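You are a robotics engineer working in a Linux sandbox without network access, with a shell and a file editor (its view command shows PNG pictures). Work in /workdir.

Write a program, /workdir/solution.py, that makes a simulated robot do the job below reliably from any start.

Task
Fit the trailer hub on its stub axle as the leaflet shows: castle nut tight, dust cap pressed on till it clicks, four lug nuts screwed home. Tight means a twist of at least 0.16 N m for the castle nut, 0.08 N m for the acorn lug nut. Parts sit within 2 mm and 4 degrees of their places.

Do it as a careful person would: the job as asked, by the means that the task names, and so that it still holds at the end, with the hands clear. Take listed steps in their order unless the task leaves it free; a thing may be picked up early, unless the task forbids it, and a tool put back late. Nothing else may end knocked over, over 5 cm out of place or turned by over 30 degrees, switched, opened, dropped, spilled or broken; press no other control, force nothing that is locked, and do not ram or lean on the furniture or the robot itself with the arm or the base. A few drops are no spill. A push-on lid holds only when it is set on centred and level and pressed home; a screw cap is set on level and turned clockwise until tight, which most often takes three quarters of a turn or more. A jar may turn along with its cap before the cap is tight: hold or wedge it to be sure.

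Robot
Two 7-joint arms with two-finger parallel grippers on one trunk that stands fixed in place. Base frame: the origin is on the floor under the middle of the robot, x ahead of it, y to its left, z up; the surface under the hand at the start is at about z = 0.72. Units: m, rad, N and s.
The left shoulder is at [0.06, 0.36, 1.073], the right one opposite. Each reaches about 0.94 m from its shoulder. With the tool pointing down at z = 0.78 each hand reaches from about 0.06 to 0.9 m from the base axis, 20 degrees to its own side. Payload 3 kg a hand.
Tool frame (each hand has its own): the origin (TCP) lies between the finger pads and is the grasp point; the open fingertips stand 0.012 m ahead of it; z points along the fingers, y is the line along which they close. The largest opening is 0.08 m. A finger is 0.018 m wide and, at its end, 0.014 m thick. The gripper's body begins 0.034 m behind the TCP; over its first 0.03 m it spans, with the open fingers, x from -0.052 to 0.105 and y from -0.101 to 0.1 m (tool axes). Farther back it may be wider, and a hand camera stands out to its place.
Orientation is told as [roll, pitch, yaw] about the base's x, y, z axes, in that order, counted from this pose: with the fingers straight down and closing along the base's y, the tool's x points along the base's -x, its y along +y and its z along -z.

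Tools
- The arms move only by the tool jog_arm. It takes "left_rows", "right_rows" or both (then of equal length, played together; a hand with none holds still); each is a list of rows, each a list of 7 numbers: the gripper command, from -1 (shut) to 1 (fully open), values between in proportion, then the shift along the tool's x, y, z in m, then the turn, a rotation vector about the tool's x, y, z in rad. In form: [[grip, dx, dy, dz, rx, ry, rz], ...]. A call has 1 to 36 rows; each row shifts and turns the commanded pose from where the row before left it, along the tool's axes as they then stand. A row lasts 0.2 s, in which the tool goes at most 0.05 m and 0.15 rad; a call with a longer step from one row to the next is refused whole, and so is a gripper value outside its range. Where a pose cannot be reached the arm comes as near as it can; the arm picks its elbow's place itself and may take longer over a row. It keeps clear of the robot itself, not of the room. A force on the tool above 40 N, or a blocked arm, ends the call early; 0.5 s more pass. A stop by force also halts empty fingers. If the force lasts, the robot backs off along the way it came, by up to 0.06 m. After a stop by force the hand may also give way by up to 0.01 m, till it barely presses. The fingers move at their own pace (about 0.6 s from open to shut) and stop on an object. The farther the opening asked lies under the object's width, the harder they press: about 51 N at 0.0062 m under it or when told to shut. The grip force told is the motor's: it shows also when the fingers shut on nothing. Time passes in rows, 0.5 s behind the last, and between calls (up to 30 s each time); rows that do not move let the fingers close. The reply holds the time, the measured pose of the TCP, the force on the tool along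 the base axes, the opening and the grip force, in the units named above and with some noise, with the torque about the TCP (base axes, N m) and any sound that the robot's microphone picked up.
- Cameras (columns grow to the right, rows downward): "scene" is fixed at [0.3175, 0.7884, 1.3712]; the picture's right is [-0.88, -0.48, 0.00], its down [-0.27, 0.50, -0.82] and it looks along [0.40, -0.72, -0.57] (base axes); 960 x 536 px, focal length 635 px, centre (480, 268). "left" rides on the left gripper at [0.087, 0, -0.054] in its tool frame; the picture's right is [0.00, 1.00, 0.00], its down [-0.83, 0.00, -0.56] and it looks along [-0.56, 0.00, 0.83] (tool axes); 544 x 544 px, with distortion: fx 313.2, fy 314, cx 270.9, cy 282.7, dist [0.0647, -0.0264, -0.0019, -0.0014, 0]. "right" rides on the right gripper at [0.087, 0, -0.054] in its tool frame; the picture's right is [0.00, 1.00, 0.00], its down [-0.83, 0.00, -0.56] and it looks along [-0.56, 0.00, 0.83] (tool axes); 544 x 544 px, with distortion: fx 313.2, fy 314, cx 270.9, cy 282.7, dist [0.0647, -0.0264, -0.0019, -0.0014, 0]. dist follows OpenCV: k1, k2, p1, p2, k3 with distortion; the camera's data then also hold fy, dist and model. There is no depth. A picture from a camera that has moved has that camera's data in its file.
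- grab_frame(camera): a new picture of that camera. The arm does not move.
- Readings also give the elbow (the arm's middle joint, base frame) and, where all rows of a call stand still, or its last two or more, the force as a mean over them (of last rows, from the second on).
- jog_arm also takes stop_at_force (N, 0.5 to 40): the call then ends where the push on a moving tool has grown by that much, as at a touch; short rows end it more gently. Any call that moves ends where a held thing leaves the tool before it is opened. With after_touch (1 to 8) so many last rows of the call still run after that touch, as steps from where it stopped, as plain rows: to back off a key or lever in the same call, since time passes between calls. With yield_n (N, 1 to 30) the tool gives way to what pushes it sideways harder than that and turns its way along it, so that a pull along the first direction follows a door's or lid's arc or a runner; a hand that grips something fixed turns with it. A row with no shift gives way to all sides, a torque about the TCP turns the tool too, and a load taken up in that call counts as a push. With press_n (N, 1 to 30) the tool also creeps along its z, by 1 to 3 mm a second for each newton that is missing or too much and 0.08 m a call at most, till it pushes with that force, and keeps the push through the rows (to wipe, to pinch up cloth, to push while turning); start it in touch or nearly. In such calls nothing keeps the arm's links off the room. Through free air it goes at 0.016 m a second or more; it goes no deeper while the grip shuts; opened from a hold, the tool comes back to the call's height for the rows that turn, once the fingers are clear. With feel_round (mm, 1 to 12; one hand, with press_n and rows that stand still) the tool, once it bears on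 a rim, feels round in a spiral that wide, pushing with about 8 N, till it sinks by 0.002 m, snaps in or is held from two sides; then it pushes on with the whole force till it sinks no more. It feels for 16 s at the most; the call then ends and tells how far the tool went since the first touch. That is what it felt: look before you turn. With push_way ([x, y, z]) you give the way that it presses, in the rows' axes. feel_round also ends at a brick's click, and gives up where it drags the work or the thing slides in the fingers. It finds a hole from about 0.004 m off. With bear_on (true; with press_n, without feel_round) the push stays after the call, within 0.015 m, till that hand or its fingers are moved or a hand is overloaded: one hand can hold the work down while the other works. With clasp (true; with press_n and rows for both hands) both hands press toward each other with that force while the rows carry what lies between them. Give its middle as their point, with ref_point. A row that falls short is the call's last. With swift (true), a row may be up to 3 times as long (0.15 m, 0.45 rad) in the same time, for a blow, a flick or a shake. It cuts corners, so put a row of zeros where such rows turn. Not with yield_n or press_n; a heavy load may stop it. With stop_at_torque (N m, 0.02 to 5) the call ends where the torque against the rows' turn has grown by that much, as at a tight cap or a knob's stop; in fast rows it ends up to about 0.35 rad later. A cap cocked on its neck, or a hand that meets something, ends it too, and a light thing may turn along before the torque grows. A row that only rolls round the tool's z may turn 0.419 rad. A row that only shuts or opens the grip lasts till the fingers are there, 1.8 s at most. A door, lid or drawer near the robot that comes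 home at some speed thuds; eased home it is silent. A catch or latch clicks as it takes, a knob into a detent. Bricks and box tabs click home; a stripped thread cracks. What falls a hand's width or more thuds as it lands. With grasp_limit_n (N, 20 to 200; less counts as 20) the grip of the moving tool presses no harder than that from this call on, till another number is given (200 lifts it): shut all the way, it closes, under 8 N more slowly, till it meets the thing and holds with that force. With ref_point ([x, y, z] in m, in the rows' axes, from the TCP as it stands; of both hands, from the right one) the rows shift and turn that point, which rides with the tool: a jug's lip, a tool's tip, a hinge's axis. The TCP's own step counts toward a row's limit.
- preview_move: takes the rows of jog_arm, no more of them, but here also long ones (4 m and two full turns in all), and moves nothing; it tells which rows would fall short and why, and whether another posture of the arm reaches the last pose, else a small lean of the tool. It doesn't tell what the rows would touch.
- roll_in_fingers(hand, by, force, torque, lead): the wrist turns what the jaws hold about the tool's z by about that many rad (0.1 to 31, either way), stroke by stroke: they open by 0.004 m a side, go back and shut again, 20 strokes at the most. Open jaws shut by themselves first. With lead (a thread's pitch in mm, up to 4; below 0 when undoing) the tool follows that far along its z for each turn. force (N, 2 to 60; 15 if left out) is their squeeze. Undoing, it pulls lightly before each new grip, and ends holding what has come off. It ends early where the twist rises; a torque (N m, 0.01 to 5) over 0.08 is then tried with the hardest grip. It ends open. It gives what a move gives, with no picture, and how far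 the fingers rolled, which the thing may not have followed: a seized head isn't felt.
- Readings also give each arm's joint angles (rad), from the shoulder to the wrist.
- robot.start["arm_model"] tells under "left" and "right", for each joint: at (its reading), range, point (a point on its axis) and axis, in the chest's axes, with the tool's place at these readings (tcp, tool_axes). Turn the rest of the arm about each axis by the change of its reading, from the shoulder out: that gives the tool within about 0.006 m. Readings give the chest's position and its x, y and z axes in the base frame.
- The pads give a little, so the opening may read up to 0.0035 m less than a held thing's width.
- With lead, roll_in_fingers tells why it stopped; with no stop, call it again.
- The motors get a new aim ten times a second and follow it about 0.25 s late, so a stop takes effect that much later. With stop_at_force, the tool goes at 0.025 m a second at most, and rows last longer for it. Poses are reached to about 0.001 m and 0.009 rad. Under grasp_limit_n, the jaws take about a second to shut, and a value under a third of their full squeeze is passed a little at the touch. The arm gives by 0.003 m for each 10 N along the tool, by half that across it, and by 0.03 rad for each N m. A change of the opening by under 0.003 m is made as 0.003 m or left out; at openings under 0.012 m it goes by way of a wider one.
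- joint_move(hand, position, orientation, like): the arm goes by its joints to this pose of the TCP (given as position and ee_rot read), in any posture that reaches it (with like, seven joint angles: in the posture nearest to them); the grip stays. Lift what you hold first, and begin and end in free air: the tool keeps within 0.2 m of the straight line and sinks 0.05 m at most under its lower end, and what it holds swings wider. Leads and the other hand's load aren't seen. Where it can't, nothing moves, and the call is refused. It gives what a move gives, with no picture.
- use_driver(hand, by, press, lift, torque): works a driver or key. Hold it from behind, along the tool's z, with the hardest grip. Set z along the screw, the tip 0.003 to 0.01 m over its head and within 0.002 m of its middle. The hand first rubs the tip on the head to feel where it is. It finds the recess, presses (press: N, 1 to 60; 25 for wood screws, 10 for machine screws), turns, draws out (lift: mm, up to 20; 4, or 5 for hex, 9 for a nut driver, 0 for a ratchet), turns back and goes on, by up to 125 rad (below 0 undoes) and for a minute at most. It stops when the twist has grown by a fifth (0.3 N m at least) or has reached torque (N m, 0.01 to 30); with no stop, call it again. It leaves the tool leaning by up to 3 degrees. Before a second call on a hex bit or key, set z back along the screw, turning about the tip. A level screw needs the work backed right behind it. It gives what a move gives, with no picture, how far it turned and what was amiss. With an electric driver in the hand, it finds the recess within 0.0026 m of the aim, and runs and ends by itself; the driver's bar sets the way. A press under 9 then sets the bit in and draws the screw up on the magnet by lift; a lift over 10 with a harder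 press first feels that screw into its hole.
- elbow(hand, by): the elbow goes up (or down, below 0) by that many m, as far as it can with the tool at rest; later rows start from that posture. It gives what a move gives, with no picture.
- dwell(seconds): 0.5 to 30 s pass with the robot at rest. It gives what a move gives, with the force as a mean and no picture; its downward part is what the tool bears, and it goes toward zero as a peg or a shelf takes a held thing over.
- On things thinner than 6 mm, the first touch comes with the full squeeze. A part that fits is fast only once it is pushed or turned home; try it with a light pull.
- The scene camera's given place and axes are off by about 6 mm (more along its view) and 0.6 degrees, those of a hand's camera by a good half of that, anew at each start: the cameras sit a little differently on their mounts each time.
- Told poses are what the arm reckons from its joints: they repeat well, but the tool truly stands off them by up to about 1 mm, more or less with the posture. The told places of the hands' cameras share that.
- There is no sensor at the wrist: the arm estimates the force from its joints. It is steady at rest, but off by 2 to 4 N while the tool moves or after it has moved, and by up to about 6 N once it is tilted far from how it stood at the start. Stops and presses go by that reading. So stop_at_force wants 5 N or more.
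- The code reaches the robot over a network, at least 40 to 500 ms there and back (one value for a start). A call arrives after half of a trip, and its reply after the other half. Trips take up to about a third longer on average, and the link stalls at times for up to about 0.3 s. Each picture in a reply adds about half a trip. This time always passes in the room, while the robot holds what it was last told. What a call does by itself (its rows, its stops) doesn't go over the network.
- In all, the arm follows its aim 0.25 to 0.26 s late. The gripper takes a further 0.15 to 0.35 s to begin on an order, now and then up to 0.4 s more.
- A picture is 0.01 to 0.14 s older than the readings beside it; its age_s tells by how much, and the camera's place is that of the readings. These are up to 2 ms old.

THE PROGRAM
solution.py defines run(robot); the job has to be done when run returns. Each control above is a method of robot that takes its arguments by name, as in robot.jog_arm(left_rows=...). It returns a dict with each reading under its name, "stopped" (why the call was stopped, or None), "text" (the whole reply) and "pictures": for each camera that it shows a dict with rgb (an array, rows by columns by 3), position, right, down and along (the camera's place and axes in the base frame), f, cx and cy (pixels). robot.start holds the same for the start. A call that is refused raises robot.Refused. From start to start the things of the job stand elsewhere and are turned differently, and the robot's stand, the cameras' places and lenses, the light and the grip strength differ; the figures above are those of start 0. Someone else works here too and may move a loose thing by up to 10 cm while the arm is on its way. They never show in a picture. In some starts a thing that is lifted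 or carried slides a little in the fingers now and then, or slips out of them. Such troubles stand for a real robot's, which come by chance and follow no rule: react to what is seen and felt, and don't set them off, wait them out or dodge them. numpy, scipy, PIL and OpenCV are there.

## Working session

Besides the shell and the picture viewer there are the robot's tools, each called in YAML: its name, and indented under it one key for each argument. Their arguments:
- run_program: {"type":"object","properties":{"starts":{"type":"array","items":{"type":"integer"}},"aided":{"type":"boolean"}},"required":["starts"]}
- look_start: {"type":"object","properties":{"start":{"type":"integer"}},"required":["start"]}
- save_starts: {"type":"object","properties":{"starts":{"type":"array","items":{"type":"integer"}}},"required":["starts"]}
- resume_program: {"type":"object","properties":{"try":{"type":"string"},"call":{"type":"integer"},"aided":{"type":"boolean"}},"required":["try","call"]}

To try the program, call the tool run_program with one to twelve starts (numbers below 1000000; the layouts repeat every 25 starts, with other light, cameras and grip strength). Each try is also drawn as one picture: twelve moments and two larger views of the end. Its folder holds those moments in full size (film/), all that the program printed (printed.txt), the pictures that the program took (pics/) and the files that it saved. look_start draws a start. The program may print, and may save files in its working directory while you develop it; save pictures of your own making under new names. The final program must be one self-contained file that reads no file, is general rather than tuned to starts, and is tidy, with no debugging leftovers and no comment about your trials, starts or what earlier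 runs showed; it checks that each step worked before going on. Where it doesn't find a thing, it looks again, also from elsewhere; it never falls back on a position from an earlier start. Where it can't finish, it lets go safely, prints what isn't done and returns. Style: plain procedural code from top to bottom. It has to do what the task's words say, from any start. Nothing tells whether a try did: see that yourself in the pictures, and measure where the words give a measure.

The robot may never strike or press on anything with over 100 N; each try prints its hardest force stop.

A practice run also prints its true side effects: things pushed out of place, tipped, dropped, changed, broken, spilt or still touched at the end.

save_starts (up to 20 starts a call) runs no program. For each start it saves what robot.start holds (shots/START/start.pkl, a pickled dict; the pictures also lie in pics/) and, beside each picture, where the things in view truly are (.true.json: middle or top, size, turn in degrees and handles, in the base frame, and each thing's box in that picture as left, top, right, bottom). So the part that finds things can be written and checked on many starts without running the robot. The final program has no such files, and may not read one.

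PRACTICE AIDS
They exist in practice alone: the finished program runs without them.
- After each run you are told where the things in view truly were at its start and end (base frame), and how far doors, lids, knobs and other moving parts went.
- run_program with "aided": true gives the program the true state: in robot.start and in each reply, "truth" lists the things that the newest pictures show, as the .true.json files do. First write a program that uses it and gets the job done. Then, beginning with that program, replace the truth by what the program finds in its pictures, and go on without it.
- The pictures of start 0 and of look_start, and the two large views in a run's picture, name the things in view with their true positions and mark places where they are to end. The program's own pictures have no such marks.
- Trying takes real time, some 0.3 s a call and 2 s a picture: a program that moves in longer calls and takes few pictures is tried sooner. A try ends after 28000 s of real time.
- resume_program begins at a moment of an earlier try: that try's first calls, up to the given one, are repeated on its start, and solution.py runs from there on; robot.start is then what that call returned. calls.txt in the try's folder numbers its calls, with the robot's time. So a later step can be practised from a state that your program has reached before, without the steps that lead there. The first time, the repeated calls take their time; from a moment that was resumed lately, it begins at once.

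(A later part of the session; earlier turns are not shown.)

View /workdir/v/a.png

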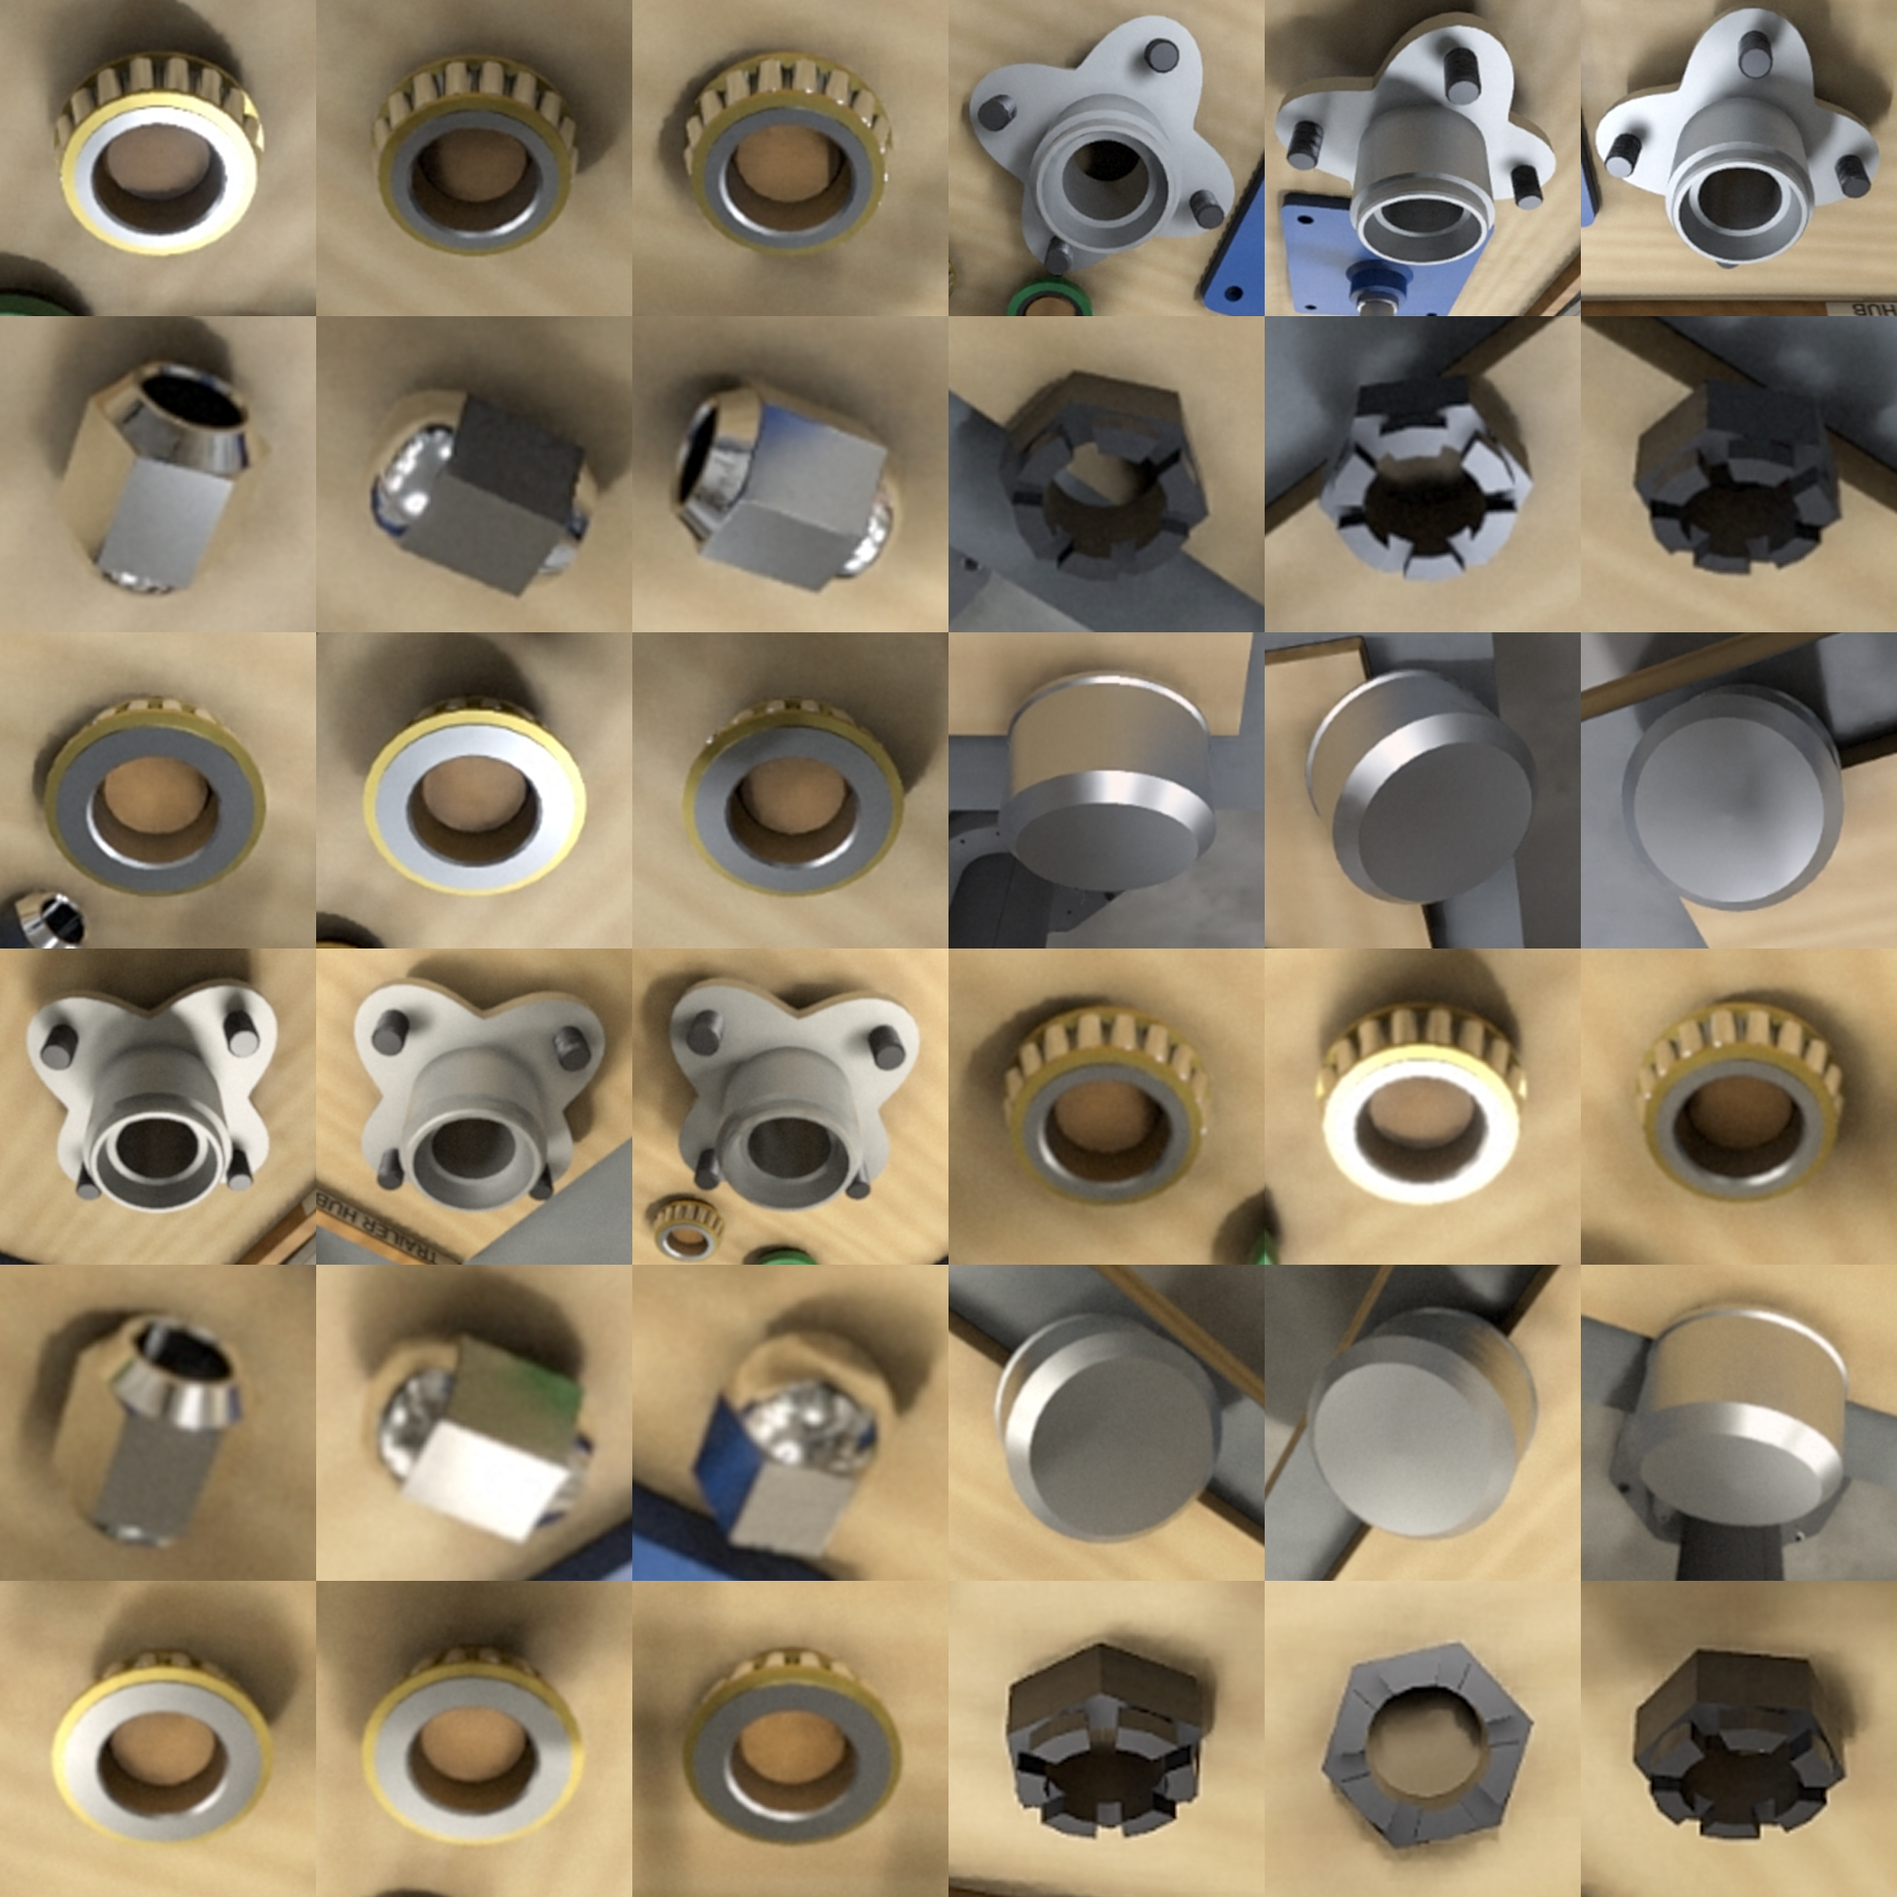

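View /workdir/v/b.png

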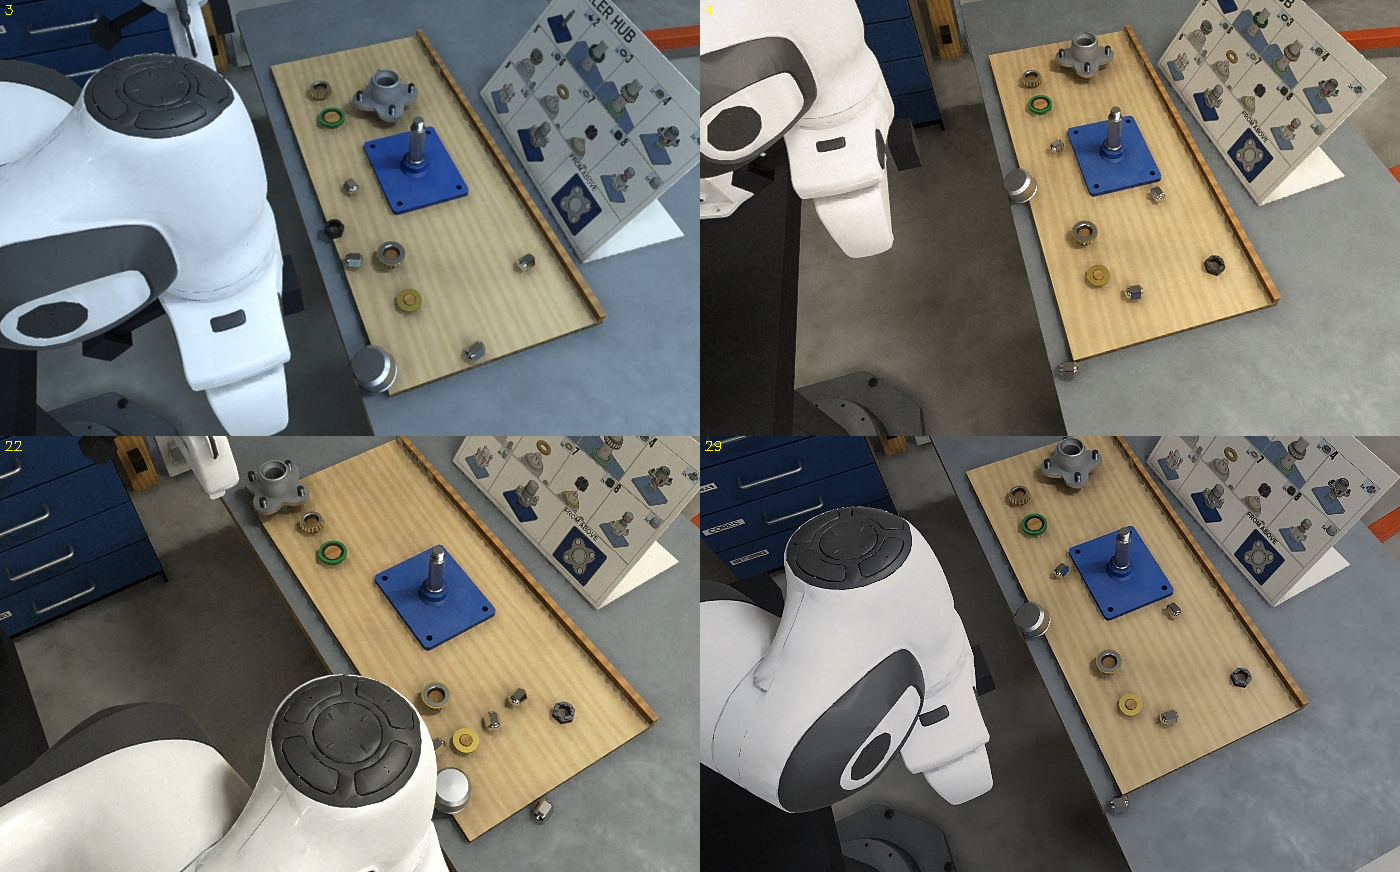

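```bash
cd /workdir && ls && ls src exp && wc -l src/*.py && cat src/a_head.py src/b_motion.py
```

```text
__pycache__
base.py
corr30.pkl
dev.py
ds.py
exp
full.py
geo.py
lay.py
mk.sh
mont.py
pics
runs
sheet.py
shots
solution.py
src
start0
t1.py
t2.py
t3.py
t4.py
t5.py
t6.py
t7.py
t8.py
v
exp:
e1.py
e2.py
e3.py

src:
a_head.py
b_motion.py
c_plan.py
d_camera.py
e_shapes.py
f_fit.py
   41 src/a_head.py
  121 src/b_motion.py
  101 src/c_plan.py
  137 src/d_camera.py
   70 src/e_shapes.py
   92 src/f_fit.py
  562 total
"""Fit the trailer hub on its stub axle, in the order of the leaflet.

All places are in the board's frame: its origin is the point of the board's top under the axle, its
axes are those of the robot's base. A pose is a pair of a place and a matrix of axes.
"""
from types import SimpleNamespace

import cv2
import numpy as np
from scipy.optimize import least_squares
from scipy.spatial import ConvexHull
from scipy.spatial.transform import Rotation

MM = 0.001
DEG = np.pi / 180
UP = np.array([0.0, 0.0, 1.0])

# The robot.
TOOL_DOWN = np.diag([-1.0, 1.0, -1.0])
SHOULDER = {"left": np.array([0.06, 0.36, 1.073]), "right": np.array([0.06, -0.36, 1.073])}
PARKING = {"left": np.array([0.45, 0.5, 1.05]), "right": np.array([0.45, -0.5, 1.05])}
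YAW_MIDDLE = {"left": -45 * DEG, "right": 45 * DEG}
UPPER_ARM, FOREARM, WRIST_OFFSET, HAND_LENGTH = 0.3266, 0.3928, 0.088, 0.207
CAMERA_PLACE = np.array([87, 0, -54]) * MM
CAMERA_AXIS = np.array([-0.5631, 0.0, 0.8264])
FINGERTIP = 12.5 * MM
FULL_OPENING = 80 * MM

# The fixture.
BOARD_HEIGHT = 0.732
PLATE_HOLES = np.array([[x, y, 12] for x in (-55, 55) for y in (-70, 70)]) * MM
PEGS = {"seal": (-105, 165), "inner bearing": (-105, 245), "outer bearing": (-105, -165), "washer": (-105, -245)}
# Upright solids in mm: middle x and y, half length and width, radius of the corners, top.
FIXTURE = np.array([[0, 0, 2000, 2000, 0, -12],      # table
                    [-10, 0, 170, 365, 0, 0],        # board
                    [152.5, 0, 7.5, 365, 0, 16],     # rail
                    [0, 0, 70, 85, 0, 12],           # axle plate
                    [0, 0, 0, 0, 22, 36],            # shoulder of the axle
                    [0, 0, 0, 0, 12.5, 126],         # spindle
                    [-105, 165, 0, 0, 21, 13], [-105, 245, 0, 0, 18, 16],
                    [-105, -165, 0, 0, 18, 16], [-105, -245, 0, 0, 15, 13]]) * MM


# ---------------------------------------------------------------- poses and motion

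def turn(vector):
    return Rotation.from_rotvec(vector).as_matrix()


def unit(vector):
    return vector / np.maximum(np.linalg.norm(vector, axis=-1, keepdims=True), 1e-12)


def heading(angle):
    return np.array([np.cos(angle), np.sin(angle), 0.0])


def wrapped(angle, period=2 * np.pi):
    return (angle + period / 2) % period - period / 2


def attitude(yaw, pitch=0.0):
    """Axes of the tool. A positive pitch lowers the camera and points the fingers along the yaw."""
    angles = np.stack(np.broadcast_arrays(yaw, np.negative(pitch)), -1)
    return Rotation.from_euler("ZY", angles).as_matrix() @ TOOL_DOWN


def yaw_middle(arm, place):
    out = place - arm.shoulder
    return YAW_MIDDLE[arm.name] + np.arctan2(out[..., 1], out[..., 0])


def lean_and_yaw(arm, place, axes):
    """Split tool axes into a lean from the vertical and a yaw that lies in the wrist's range."""
    hinge = np.cross(-UP, axes[..., 2])
    lean = unit(hinge) * np.arccos(np.clip(-axes[..., 2:, 2], -1, 1))
    level = turn(-lean) @ axes @ TOOL_DOWN
    middle = yaw_middle(arm, place)
    return lean, middle + wrapped(np.arctan2(level[..., 1, 0], level[..., 0, 0]) - middle)


def route(arm, start, goal, step=40 * MM, angle=0.14):
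    """Poses on the straight way from one pose to another, one for each row."""
    lean0, yaw0 = lean_and_yaw(arm, *start)
    lean1, yaw1 = lean_and_yaw(arm, *goal)
    swing = np.linalg.norm(lean1 - lean0) + abs(yaw1 - yaw0)
    count = max(1, int(np.ceil(max(np.linalg.norm(goal[0] - start[0]) / step, swing / angle))))
    shares = np.arange(1, count + 1)[:, None] / count
    axes = turn(lean0 + (lean1 - lean0) * shares) @ attitude(yaw0 + (yaw1 - yaw0) * shares[:, 0])
    return list(zip(start[0] + (goal[0] - start[0]) * shares, axes))


def take_reading(arm, reply):
    arm.place = np.array(reply[arm.name + "_position"]) - arm.origin
    arm.axes = Rotation.from_euler("xyz", reply[arm.name + "_ee_rot"]).as_matrix() @ TOOL_DOWN
    arm.force = np.array(reply[arm.name + "_force"])
    arm.width = reply[arm.name + "_width"]
    arm.text = reply["text"]
    arm.stopped = reply["stopped"]


def make_arm(robot, name):
    arm = SimpleNamespace(robot=robot, name=name, opening=FULL_OPENING, load=None, mount=np.zeros(6),
                          origin=np.zeros(3), shoulder=SHOULDER[name])
    take_reading(arm, robot.start)
    arm.aim = (arm.place, arm.axes)
    return arm


def set_origin(arm, origin):
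    """Tell the arm where the board's frame lies by its own reckoning."""
    change = origin - arm.origin
    arm.origin, arm.shoulder, arm.place = origin, arm.shoulder - change, arm.place - change
    arm.aim = (arm.aim[0] - change, arm.aim[1])


def rows_along(start, poses, openings):
    rows = []
    for (place, axes), opening in zip(poses, openings):
        offset = start[1].T @ (place - start[0])
        swing = Rotation.from_matrix(start[1].T @ axes).as_rotvec()
        rows.append([float(np.clip(2 * opening / FULL_OPENING - 1, -1, 1)), *offset.tolist(), *swing.tolist()])
        start = (place, axes)
    return rows


def follow(arm, poses, openings=None, **options):
    """Run the tool through the poses. True when it got to the last one."""
    openings = openings or [arm.opening] * len(poses)
    for first in range(0, len(poses), 36):
        batch = poses[first:first + 36]
        rows = rows_along(arm.aim, batch, openings[first:first + 36])
        take_reading(arm, arm.robot.jog_arm(**{arm.name + "_rows": rows}, **options))
        arm.opening = openings[first + len(batch) - 1]
        if arm.stopped or "out of reach" in arm.text:
            arm.aim = (arm.place, arm.axes)
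            return False
        arm.aim = batch[-1]
    return True


def can_follow(arm, poses):
    """Ask the robot whether the arm gets through the poses, without moving it."""
    poses = poses[::-max(2, len(poses) // 30 + 1)][::-1]
    try:
        reply = arm.robot.preview_move(**{arm.name + "_rows": rows_along(arm.aim, poses, [arm.opening] * len(poses))})
    except arm.robot.Refused:
        return False
    return "would fall short" not in reply["text"]


def move(arm, place, axes=None, step=40 * MM, angle=0.14, **options):
    goal = (np.array(place, float), arm.aim[1] if axes is None else axes)
    return follow(arm, route(arm, arm.aim, goal, step, angle), **options)


def shift(arm, offset, **options):
    return move(arm, arm.aim[0] + offset, **options)


def set_fingers(arm, opening, **options):
    return follow(arm, [arm.aim], [opening], **options)
```

```bash
cd /workdir && cat src/c_plan.py src/d_camera.py
```

```text
# ---------------------------------------------------------------- reach and room

def strain(arm, places, axes):
    """How awkward tool poses are for the arm: 0 when easy, infinite beyond its reach or its wrist's range."""
    pointing = axes[..., 2]
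    out = places - HAND_LENGTH * pointing - arm.shoulder
    wrist = out - WRIST_OFFSET * unit(out - np.sum(out * pointing, -1, keepdims=True) * pointing)
    distance = np.linalg.norm(wrist, axis=-1)
    spare = UPPER_ARM + FOREARM - distance
    corner = np.arccos(np.clip((distance ** 2 + FOREARM ** 2 - UPPER_ARM ** 2) / (2 * distance * FOREARM), -1, 1))
    slope = (np.arcsin(wrist[..., 2] / distance) - corner - 12 * DEG)[..., None]
    forearm = unit(wrist * [1, 1, 0]) * np.cos(slope) + UP * np.sin(slope)
    bend = np.arccos(np.clip(np.sum(forearm * pointing, -1), -1, 1))
    twist = np.abs(lean_and_yaw(arm, places, axes)[1] - yaw_middle(arm, places))
    cost = (np.maximum(0, 1 - spare / (30 * MM)) + np.maximum(0, 1 - bend / (25 * DEG))
            + np.maximum(0, twist / (30 * DEG) - 4))
    return np.where((spare > 5 * MM) & (twist < 152 * DEG), cost, np.inf)


def block(x, y, z, spacing):
    """Points on the surface of a block that is given by its spans in mm."""
    ticks = [np.linspace(low, high, int((high - low) / spacing) + 2) for low, high in (x, y, z)]
    grid = np.stack(np.meshgrid(*ticks), -1).reshape(-1, 3)
    return grid[((grid == grid.min(0)) | (grid == grid.max(0))).any(1)] * MM


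FINGER_BLOCKS = [block((-9, 9), (0, 14), (-7, 12.5), 7), block((-10, 10), (8, 20), (-15, -8), 13),
                 block((-10.5, 10.5), (11, 26), (-34, -21), 16)]
HAND_POINTS = np.concatenate([block((-20, 20), (-101, 101), (-50, -34), 17),       # palm
                              block((-32, 32), (-101, 101), (-95, -60), 36),
                              block((-55, -40), (-18, 18), (-70, -45), 26),        # plug
                              block((72, 108), (-18, 18), (-80, -45), 19),         # camera
                              block((-45, 60), (-45, 45), (-240, -110), 46)])      # wrist


def finger_points(opening):
    finger = np.concatenate(FINGER_BLOCKS) + [0, opening / 2, 0]
    return np.concatenate([finger, finger * [1, -1, 1]])


def placed(points, places, axes):
    """Points of a thing's own frame, for one pose of it or for many."""
    return places[..., None, :] + points @ np.swapaxes(axes, -1, -2)


def clearance(points, solids):
    """How far the nearest of the points keeps from the solids and the leaflet; negative inside them."""
    x, y, z = np.moveaxis(points, -1, 0)
    least = np.maximum(np.maximum(180 * MM + 0.35 * z - x, np.abs(y) - 0.3), z - 0.26)
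    for middle_x, middle_y, half_x, half_y, radius, top in solids:
        out_x, out_y = np.abs(x - middle_x) - half_x, np.abs(y - middle_y) - half_y
        beside = (np.hypot(np.maximum(out_x, 0), np.maximum(out_y, 0))
                  + np.minimum(np.maximum(out_x, out_y), 0) - radius)
        gap = np.hypot(np.maximum(beside, 0), np.maximum(z - top, 0)) + np.minimum(np.maximum(beside, z - top), 0)
        least = np.minimum(least, gap)
    return least.min(-1)


def solids_of(job, without=None):
    """Everything that a hand has to keep clear of."""
    return np.concatenate([FIXTURE] + [part.solids for part in job.parts if part is not without])


def plan_way(arm, solids, goal, margin=12 * MM):
    """The lowest free way to a pose: up, across and down. None when there is none."""
    body = np.concatenate([HAND_POINTS, finger_points(max(arm.width, arm.opening))]
                          + ([] if arm.load is None else [arm.load]))
    step = 40 * MM if arm.load is None else 25 * MM
    start = arm.aim
    middle = (start[0] + goal[0]) / 2
    for drawn_in in (0, 80 * MM):
        for height in np.arange(max(start[0][2], goal[0][2]), 0.42, 12 * MM):
            stops = [(np.append(place[:2], height), axes) for place, axes in (start, goal)]
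            if drawn_in:
                via = route(arm, *stops)
                stops.insert(1, (np.append(middle[:2] - [drawn_in, 0], height), via[len(via) // 2][1]))
            across = [pose for leg in zip(stops, stops[1:]) for pose in route(arm, *leg, step)]
            places, axes = (np.array(column) for column in zip(*across))
            if clearance(placed(body, places, axes), solids).min() < margin:
                continue
            if not np.isfinite(strain(arm, places[len(places) // 4:], axes[len(places) // 4:])).all():
                break
            rise = route(arm, start, stops[0], step) if height > start[0][2] + MM else []
            sink = route(arm, stops[-1], goal, step) if height > goal[0][2] + MM else []
            return rise + across + sink
    return None


def travel(arm, solids, goal, **options):
    way = plan_way(arm, solids, goal, **options)
    return way is not None and can_follow(arm, way) and follow(arm, way)


def park(job, arm):
    """Take a hand out of the way."""
    goal = (PARKING[arm.name] - arm.origin, attitude(0.0))
    if np.linalg.norm(arm.place - goal[0]) > 20 * MM and not travel(arm, solids_of(job), goal):
        move(arm, np.append(arm.aim[0][:2], max(arm.aim[0][2], 0.25)))
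        move(arm, *goal)


# ---------------------------------------------------------------- cameras

def make_view(picture, mount, origin):
    """A picture with its camera's pose, corrected by the error of the mount (a shift and a turn)."""
    told = Rotation.from_matrix(np.array([picture["right"], picture["down"], picture["along"]]).T).as_matrix()
    return SimpleNamespace(picture=picture, rgb=np.asarray(picture["rgb"]), axes=told @ turn(mount[3:]),
                           place=np.array(picture["position"]) + told @ mount[:3] - origin)


def project(view, points):
    """Pixel columns and rows of points; those behind the camera land outside the picture."""
    lens = view.picture
    local = (points - view.place) @ view.axes
    depth = np.maximum(local[..., 2], 1e-6)
    x, y = np.clip(local[..., 0] / depth, -1.4, 1.4), np.clip(local[..., 1] / depth, -1.4, 1.4)
    k1, k2, p1, p2 = lens["dist"][:4]
    square = x * x + y * y
    scale = 1 + k1 * square + k2 * square * square
    return np.stack([lens["cx"] + lens["f"] * (x * scale + 2 * p1 * x * y + p2 * (square + 2 * x * x)),
                     lens["cy"] + lens["fy"] * (y * scale + p1 * (square + 2 * y * y) + 2 * p2 * x * y)], -1)


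def flat_map(view, image, corner, size, cell):
    """An image of the view laid onto a level plane: rows run along x, columns along y."""
    steps = np.stack(np.meshgrid(np.arange(size[0]), np.arange(size[1]), [0], indexing="ij"), -1)[:, :, 0]
    pixels = project(view, corner + steps * cell).astype(np.float32)
    return cv2.remap(image, pixels[..., 0], pixels[..., 1], cv2.INTER_LINEAR)


def snap(arm):
    view = make_view(arm.robot.grab_frame(camera=arm.name)["pictures"][arm.name], arm.mount, arm.origin)
    view.tool = (arm.place, arm.axes, arm.width)
    return view


def look_at(job, arm, target, distance, count, earlier=(), subject=None):
    """Pictures of a place from sides that differ as much as the arm and the things around allow."""
    park(job, job.right if arm is job.left else job.left)
    solids = solids_of(job)
    yaws, pitches, ranges = (grid.ravel() for grid in np.meshgrid(
        np.arange(-180, 180, 20) * DEG, np.array([-30, -15, 0, 15]) * DEG, distance * np.array([1, 1.25, 1.6])))
    axes = attitude(yaws, pitches)
    sights = axes @ CAMERA_AXIS
    places = target - axes @ CAMERA_PLACE - ranges[:, None] * sights
    cost = 0.3 * strain(arm, places, axes) + 1.2 * (ranges / distance - 1)
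    body = np.concatenate([HAND_POINTS, finger_points(FULL_OPENING)])
    cost[clearance(placed(body, places, axes), solids) < 15 * MM] = np.inf
    rays = target - sights[:, None] * np.arange(25, 160, 8)[:, None] * MM
    cost += np.clip(1 - clearance(rays, solids_of(job, subject)) / (10 * MM), 0, 1)
    views = []
    while len(views) < count and np.isfinite(cost).any():
        others = np.array([unit(target - view.place) for view in [*earlier, *views]]).reshape(-1, 3)
        apart = np.arccos(np.clip(sights @ others.T, -1, 1)).min(1, initial=45 * DEG)
        swing = np.abs(lean_and_yaw(arm, places, axes)[1] - lean_and_yaw(arm, *arm.aim)[1])
        best = np.argmin(cost + 0.12 * swing - 1.6 * apart + 0.3 * np.abs(sights[:, 2] + 0.85))
        cost[best] = np.inf
        arm.opening = FULL_OPENING
        if travel(arm, solids, (places[best], axes[best])):
            views.append(snap(arm))
    return views


def find_plate(pictures):
    """Where the blue axle plate lies in the base frame, with wood all round it; None if it doesn't show."""
    corner, size, cell = np.array([0.35, -0.6, BOARD_HEIGHT + 12 * MM]), (200, 300), 4 * MM
    plate, wood = np.zeros(size), np.zeros(size)
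    for picture in pictures:
        view = make_view(picture, np.zeros(6), np.zeros(3))
        red, _, blue = np.moveaxis(flat_map(view, view.rgb, corner, size, cell).astype(np.float32), -1, 0)
        plate += blue > 1.25 * red + 5
        wood += red > 1.15 * blue + 5
    plate, wood = (votes / np.maximum(plate + wood, 1) for votes in (plate, wood))
    inside = cv2.blur(plate, (43, 35))
    around = (cv2.blur(wood, (55, 47)) * 55 * 47 - cv2.blur(wood, (43, 35)) * 43 * 35) / (55 * 47 - 43 * 35)
    row, column = np.unravel_index(np.argmax(inside * around), size)
    if inside[row, column] * around[row, column] < 0.4:
        return None
    return corner + [row * cell, column * cell, -12 * MM]


def find_holes(view, search):
    """Pixel places of those holes of the axle plate that show clearly, by their numbers."""
    cell = 0.25 * MM
    half = int(search / cell) + 32
    radius = np.hypot(*np.mgrid[-32:33, -32:33]) * cell
    inner, outer = radius < 4 * MM, (radius > 6 * MM) & (radius < 8 * MM)
    found = {}
    for number, hole in enumerate(PLATE_HOLES):
        corner = hole - [half * cell, half * cell, 0]
        patch = flat_map(view, view.rgb, corner, (2 * half + 1,) * 2, cell).astype(np.float32)
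        blue = cv2.GaussianBlur(np.maximum(patch[..., 2] - 0.5 * patch[..., 0], 0), (0, 0), 1.5)
        ring = cv2.erode(blue, outer.astype(np.uint8)) - cv2.filter2D(blue, -1, inner / inner.sum())
        row, column = np.unravel_index(ring[32:-32, 32:-32].argmax(), (2 * half - 63,) * 2)
        near = blue[row:row + 65, column:column + 65]
        plate, dark = np.median(near[outer]), np.median(near[inner])
        weight = np.clip((plate - near) / max(plate - dark, 1) * 3 - 1, 0, 1) * (radius < 6.5 * MM)
        size = np.sqrt(weight.sum() / np.pi) * cell
        if ring[row + 32, column + 32] > 8 and dark < 0.6 * plate and 4.2 * MM < size < 5.8 * MM:
            middle = (np.mgrid[:65, :65] * weight).sum((1, 2)) / weight.sum() + [row, column]
            found[number] = project(view, corner + np.append(middle * cell, 0))
    return found


def solve_mount(sightings, origin):
    """The camera's mount error and the board's origin that explain the sightings of the holes best."""
    def misfit(values):
        mount, place = values[:6], values[6:]
        errors = [project(make_view(picture, mount, place), PLATE_HOLES[list(holes)]) - list(holes.values())
                  for picture, holes in sightings if holes]
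        doubts = [mount[:3] / (4 * MM), mount[3:] / (0.4 * DEG), [(place[2] - BOARD_HEIGHT) / (2 * MM)]]
        return np.concatenate([np.concatenate(errors).ravel() / 0.3, *doubts])

    fit = least_squares(misfit, np.r_[np.zeros(6), origin], loss="soft_l1", f_scale=2, x_scale=MM)
    return fit.x[:6], fit.x[6:], 0.3 * np.median(np.abs(fit.fun[:-7]))


def calibrate(job, arm):
    """Learn from the holes of the axle plate how the hand's camera sits and where the axle stands."""
    views = []
    for count, distance in ((6, 0.28), (3, 0.34), (3, 0.25)):
        views += look_at(job, arm, 30 * MM * UP, distance, count, views)
        origin = find_plate([view.picture for view in views])
        if origin is None:
            continue
        set_origin(arm, origin)
        for search in (18 * MM, 3 * MM):
            sightings = [(view.picture, find_holes(make_view(view.picture, arm.mount, arm.origin), search))
                         for view in views]
            seen, error = sum(len(holes) for _, holes in sightings), np.inf
            if seen >= 6:
                arm.mount, origin, error = solve_mount(sightings, arm.origin)
                set_origin(arm, origin)
        if seen >= 16 and error < 0.5:
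            return True
    return False
```

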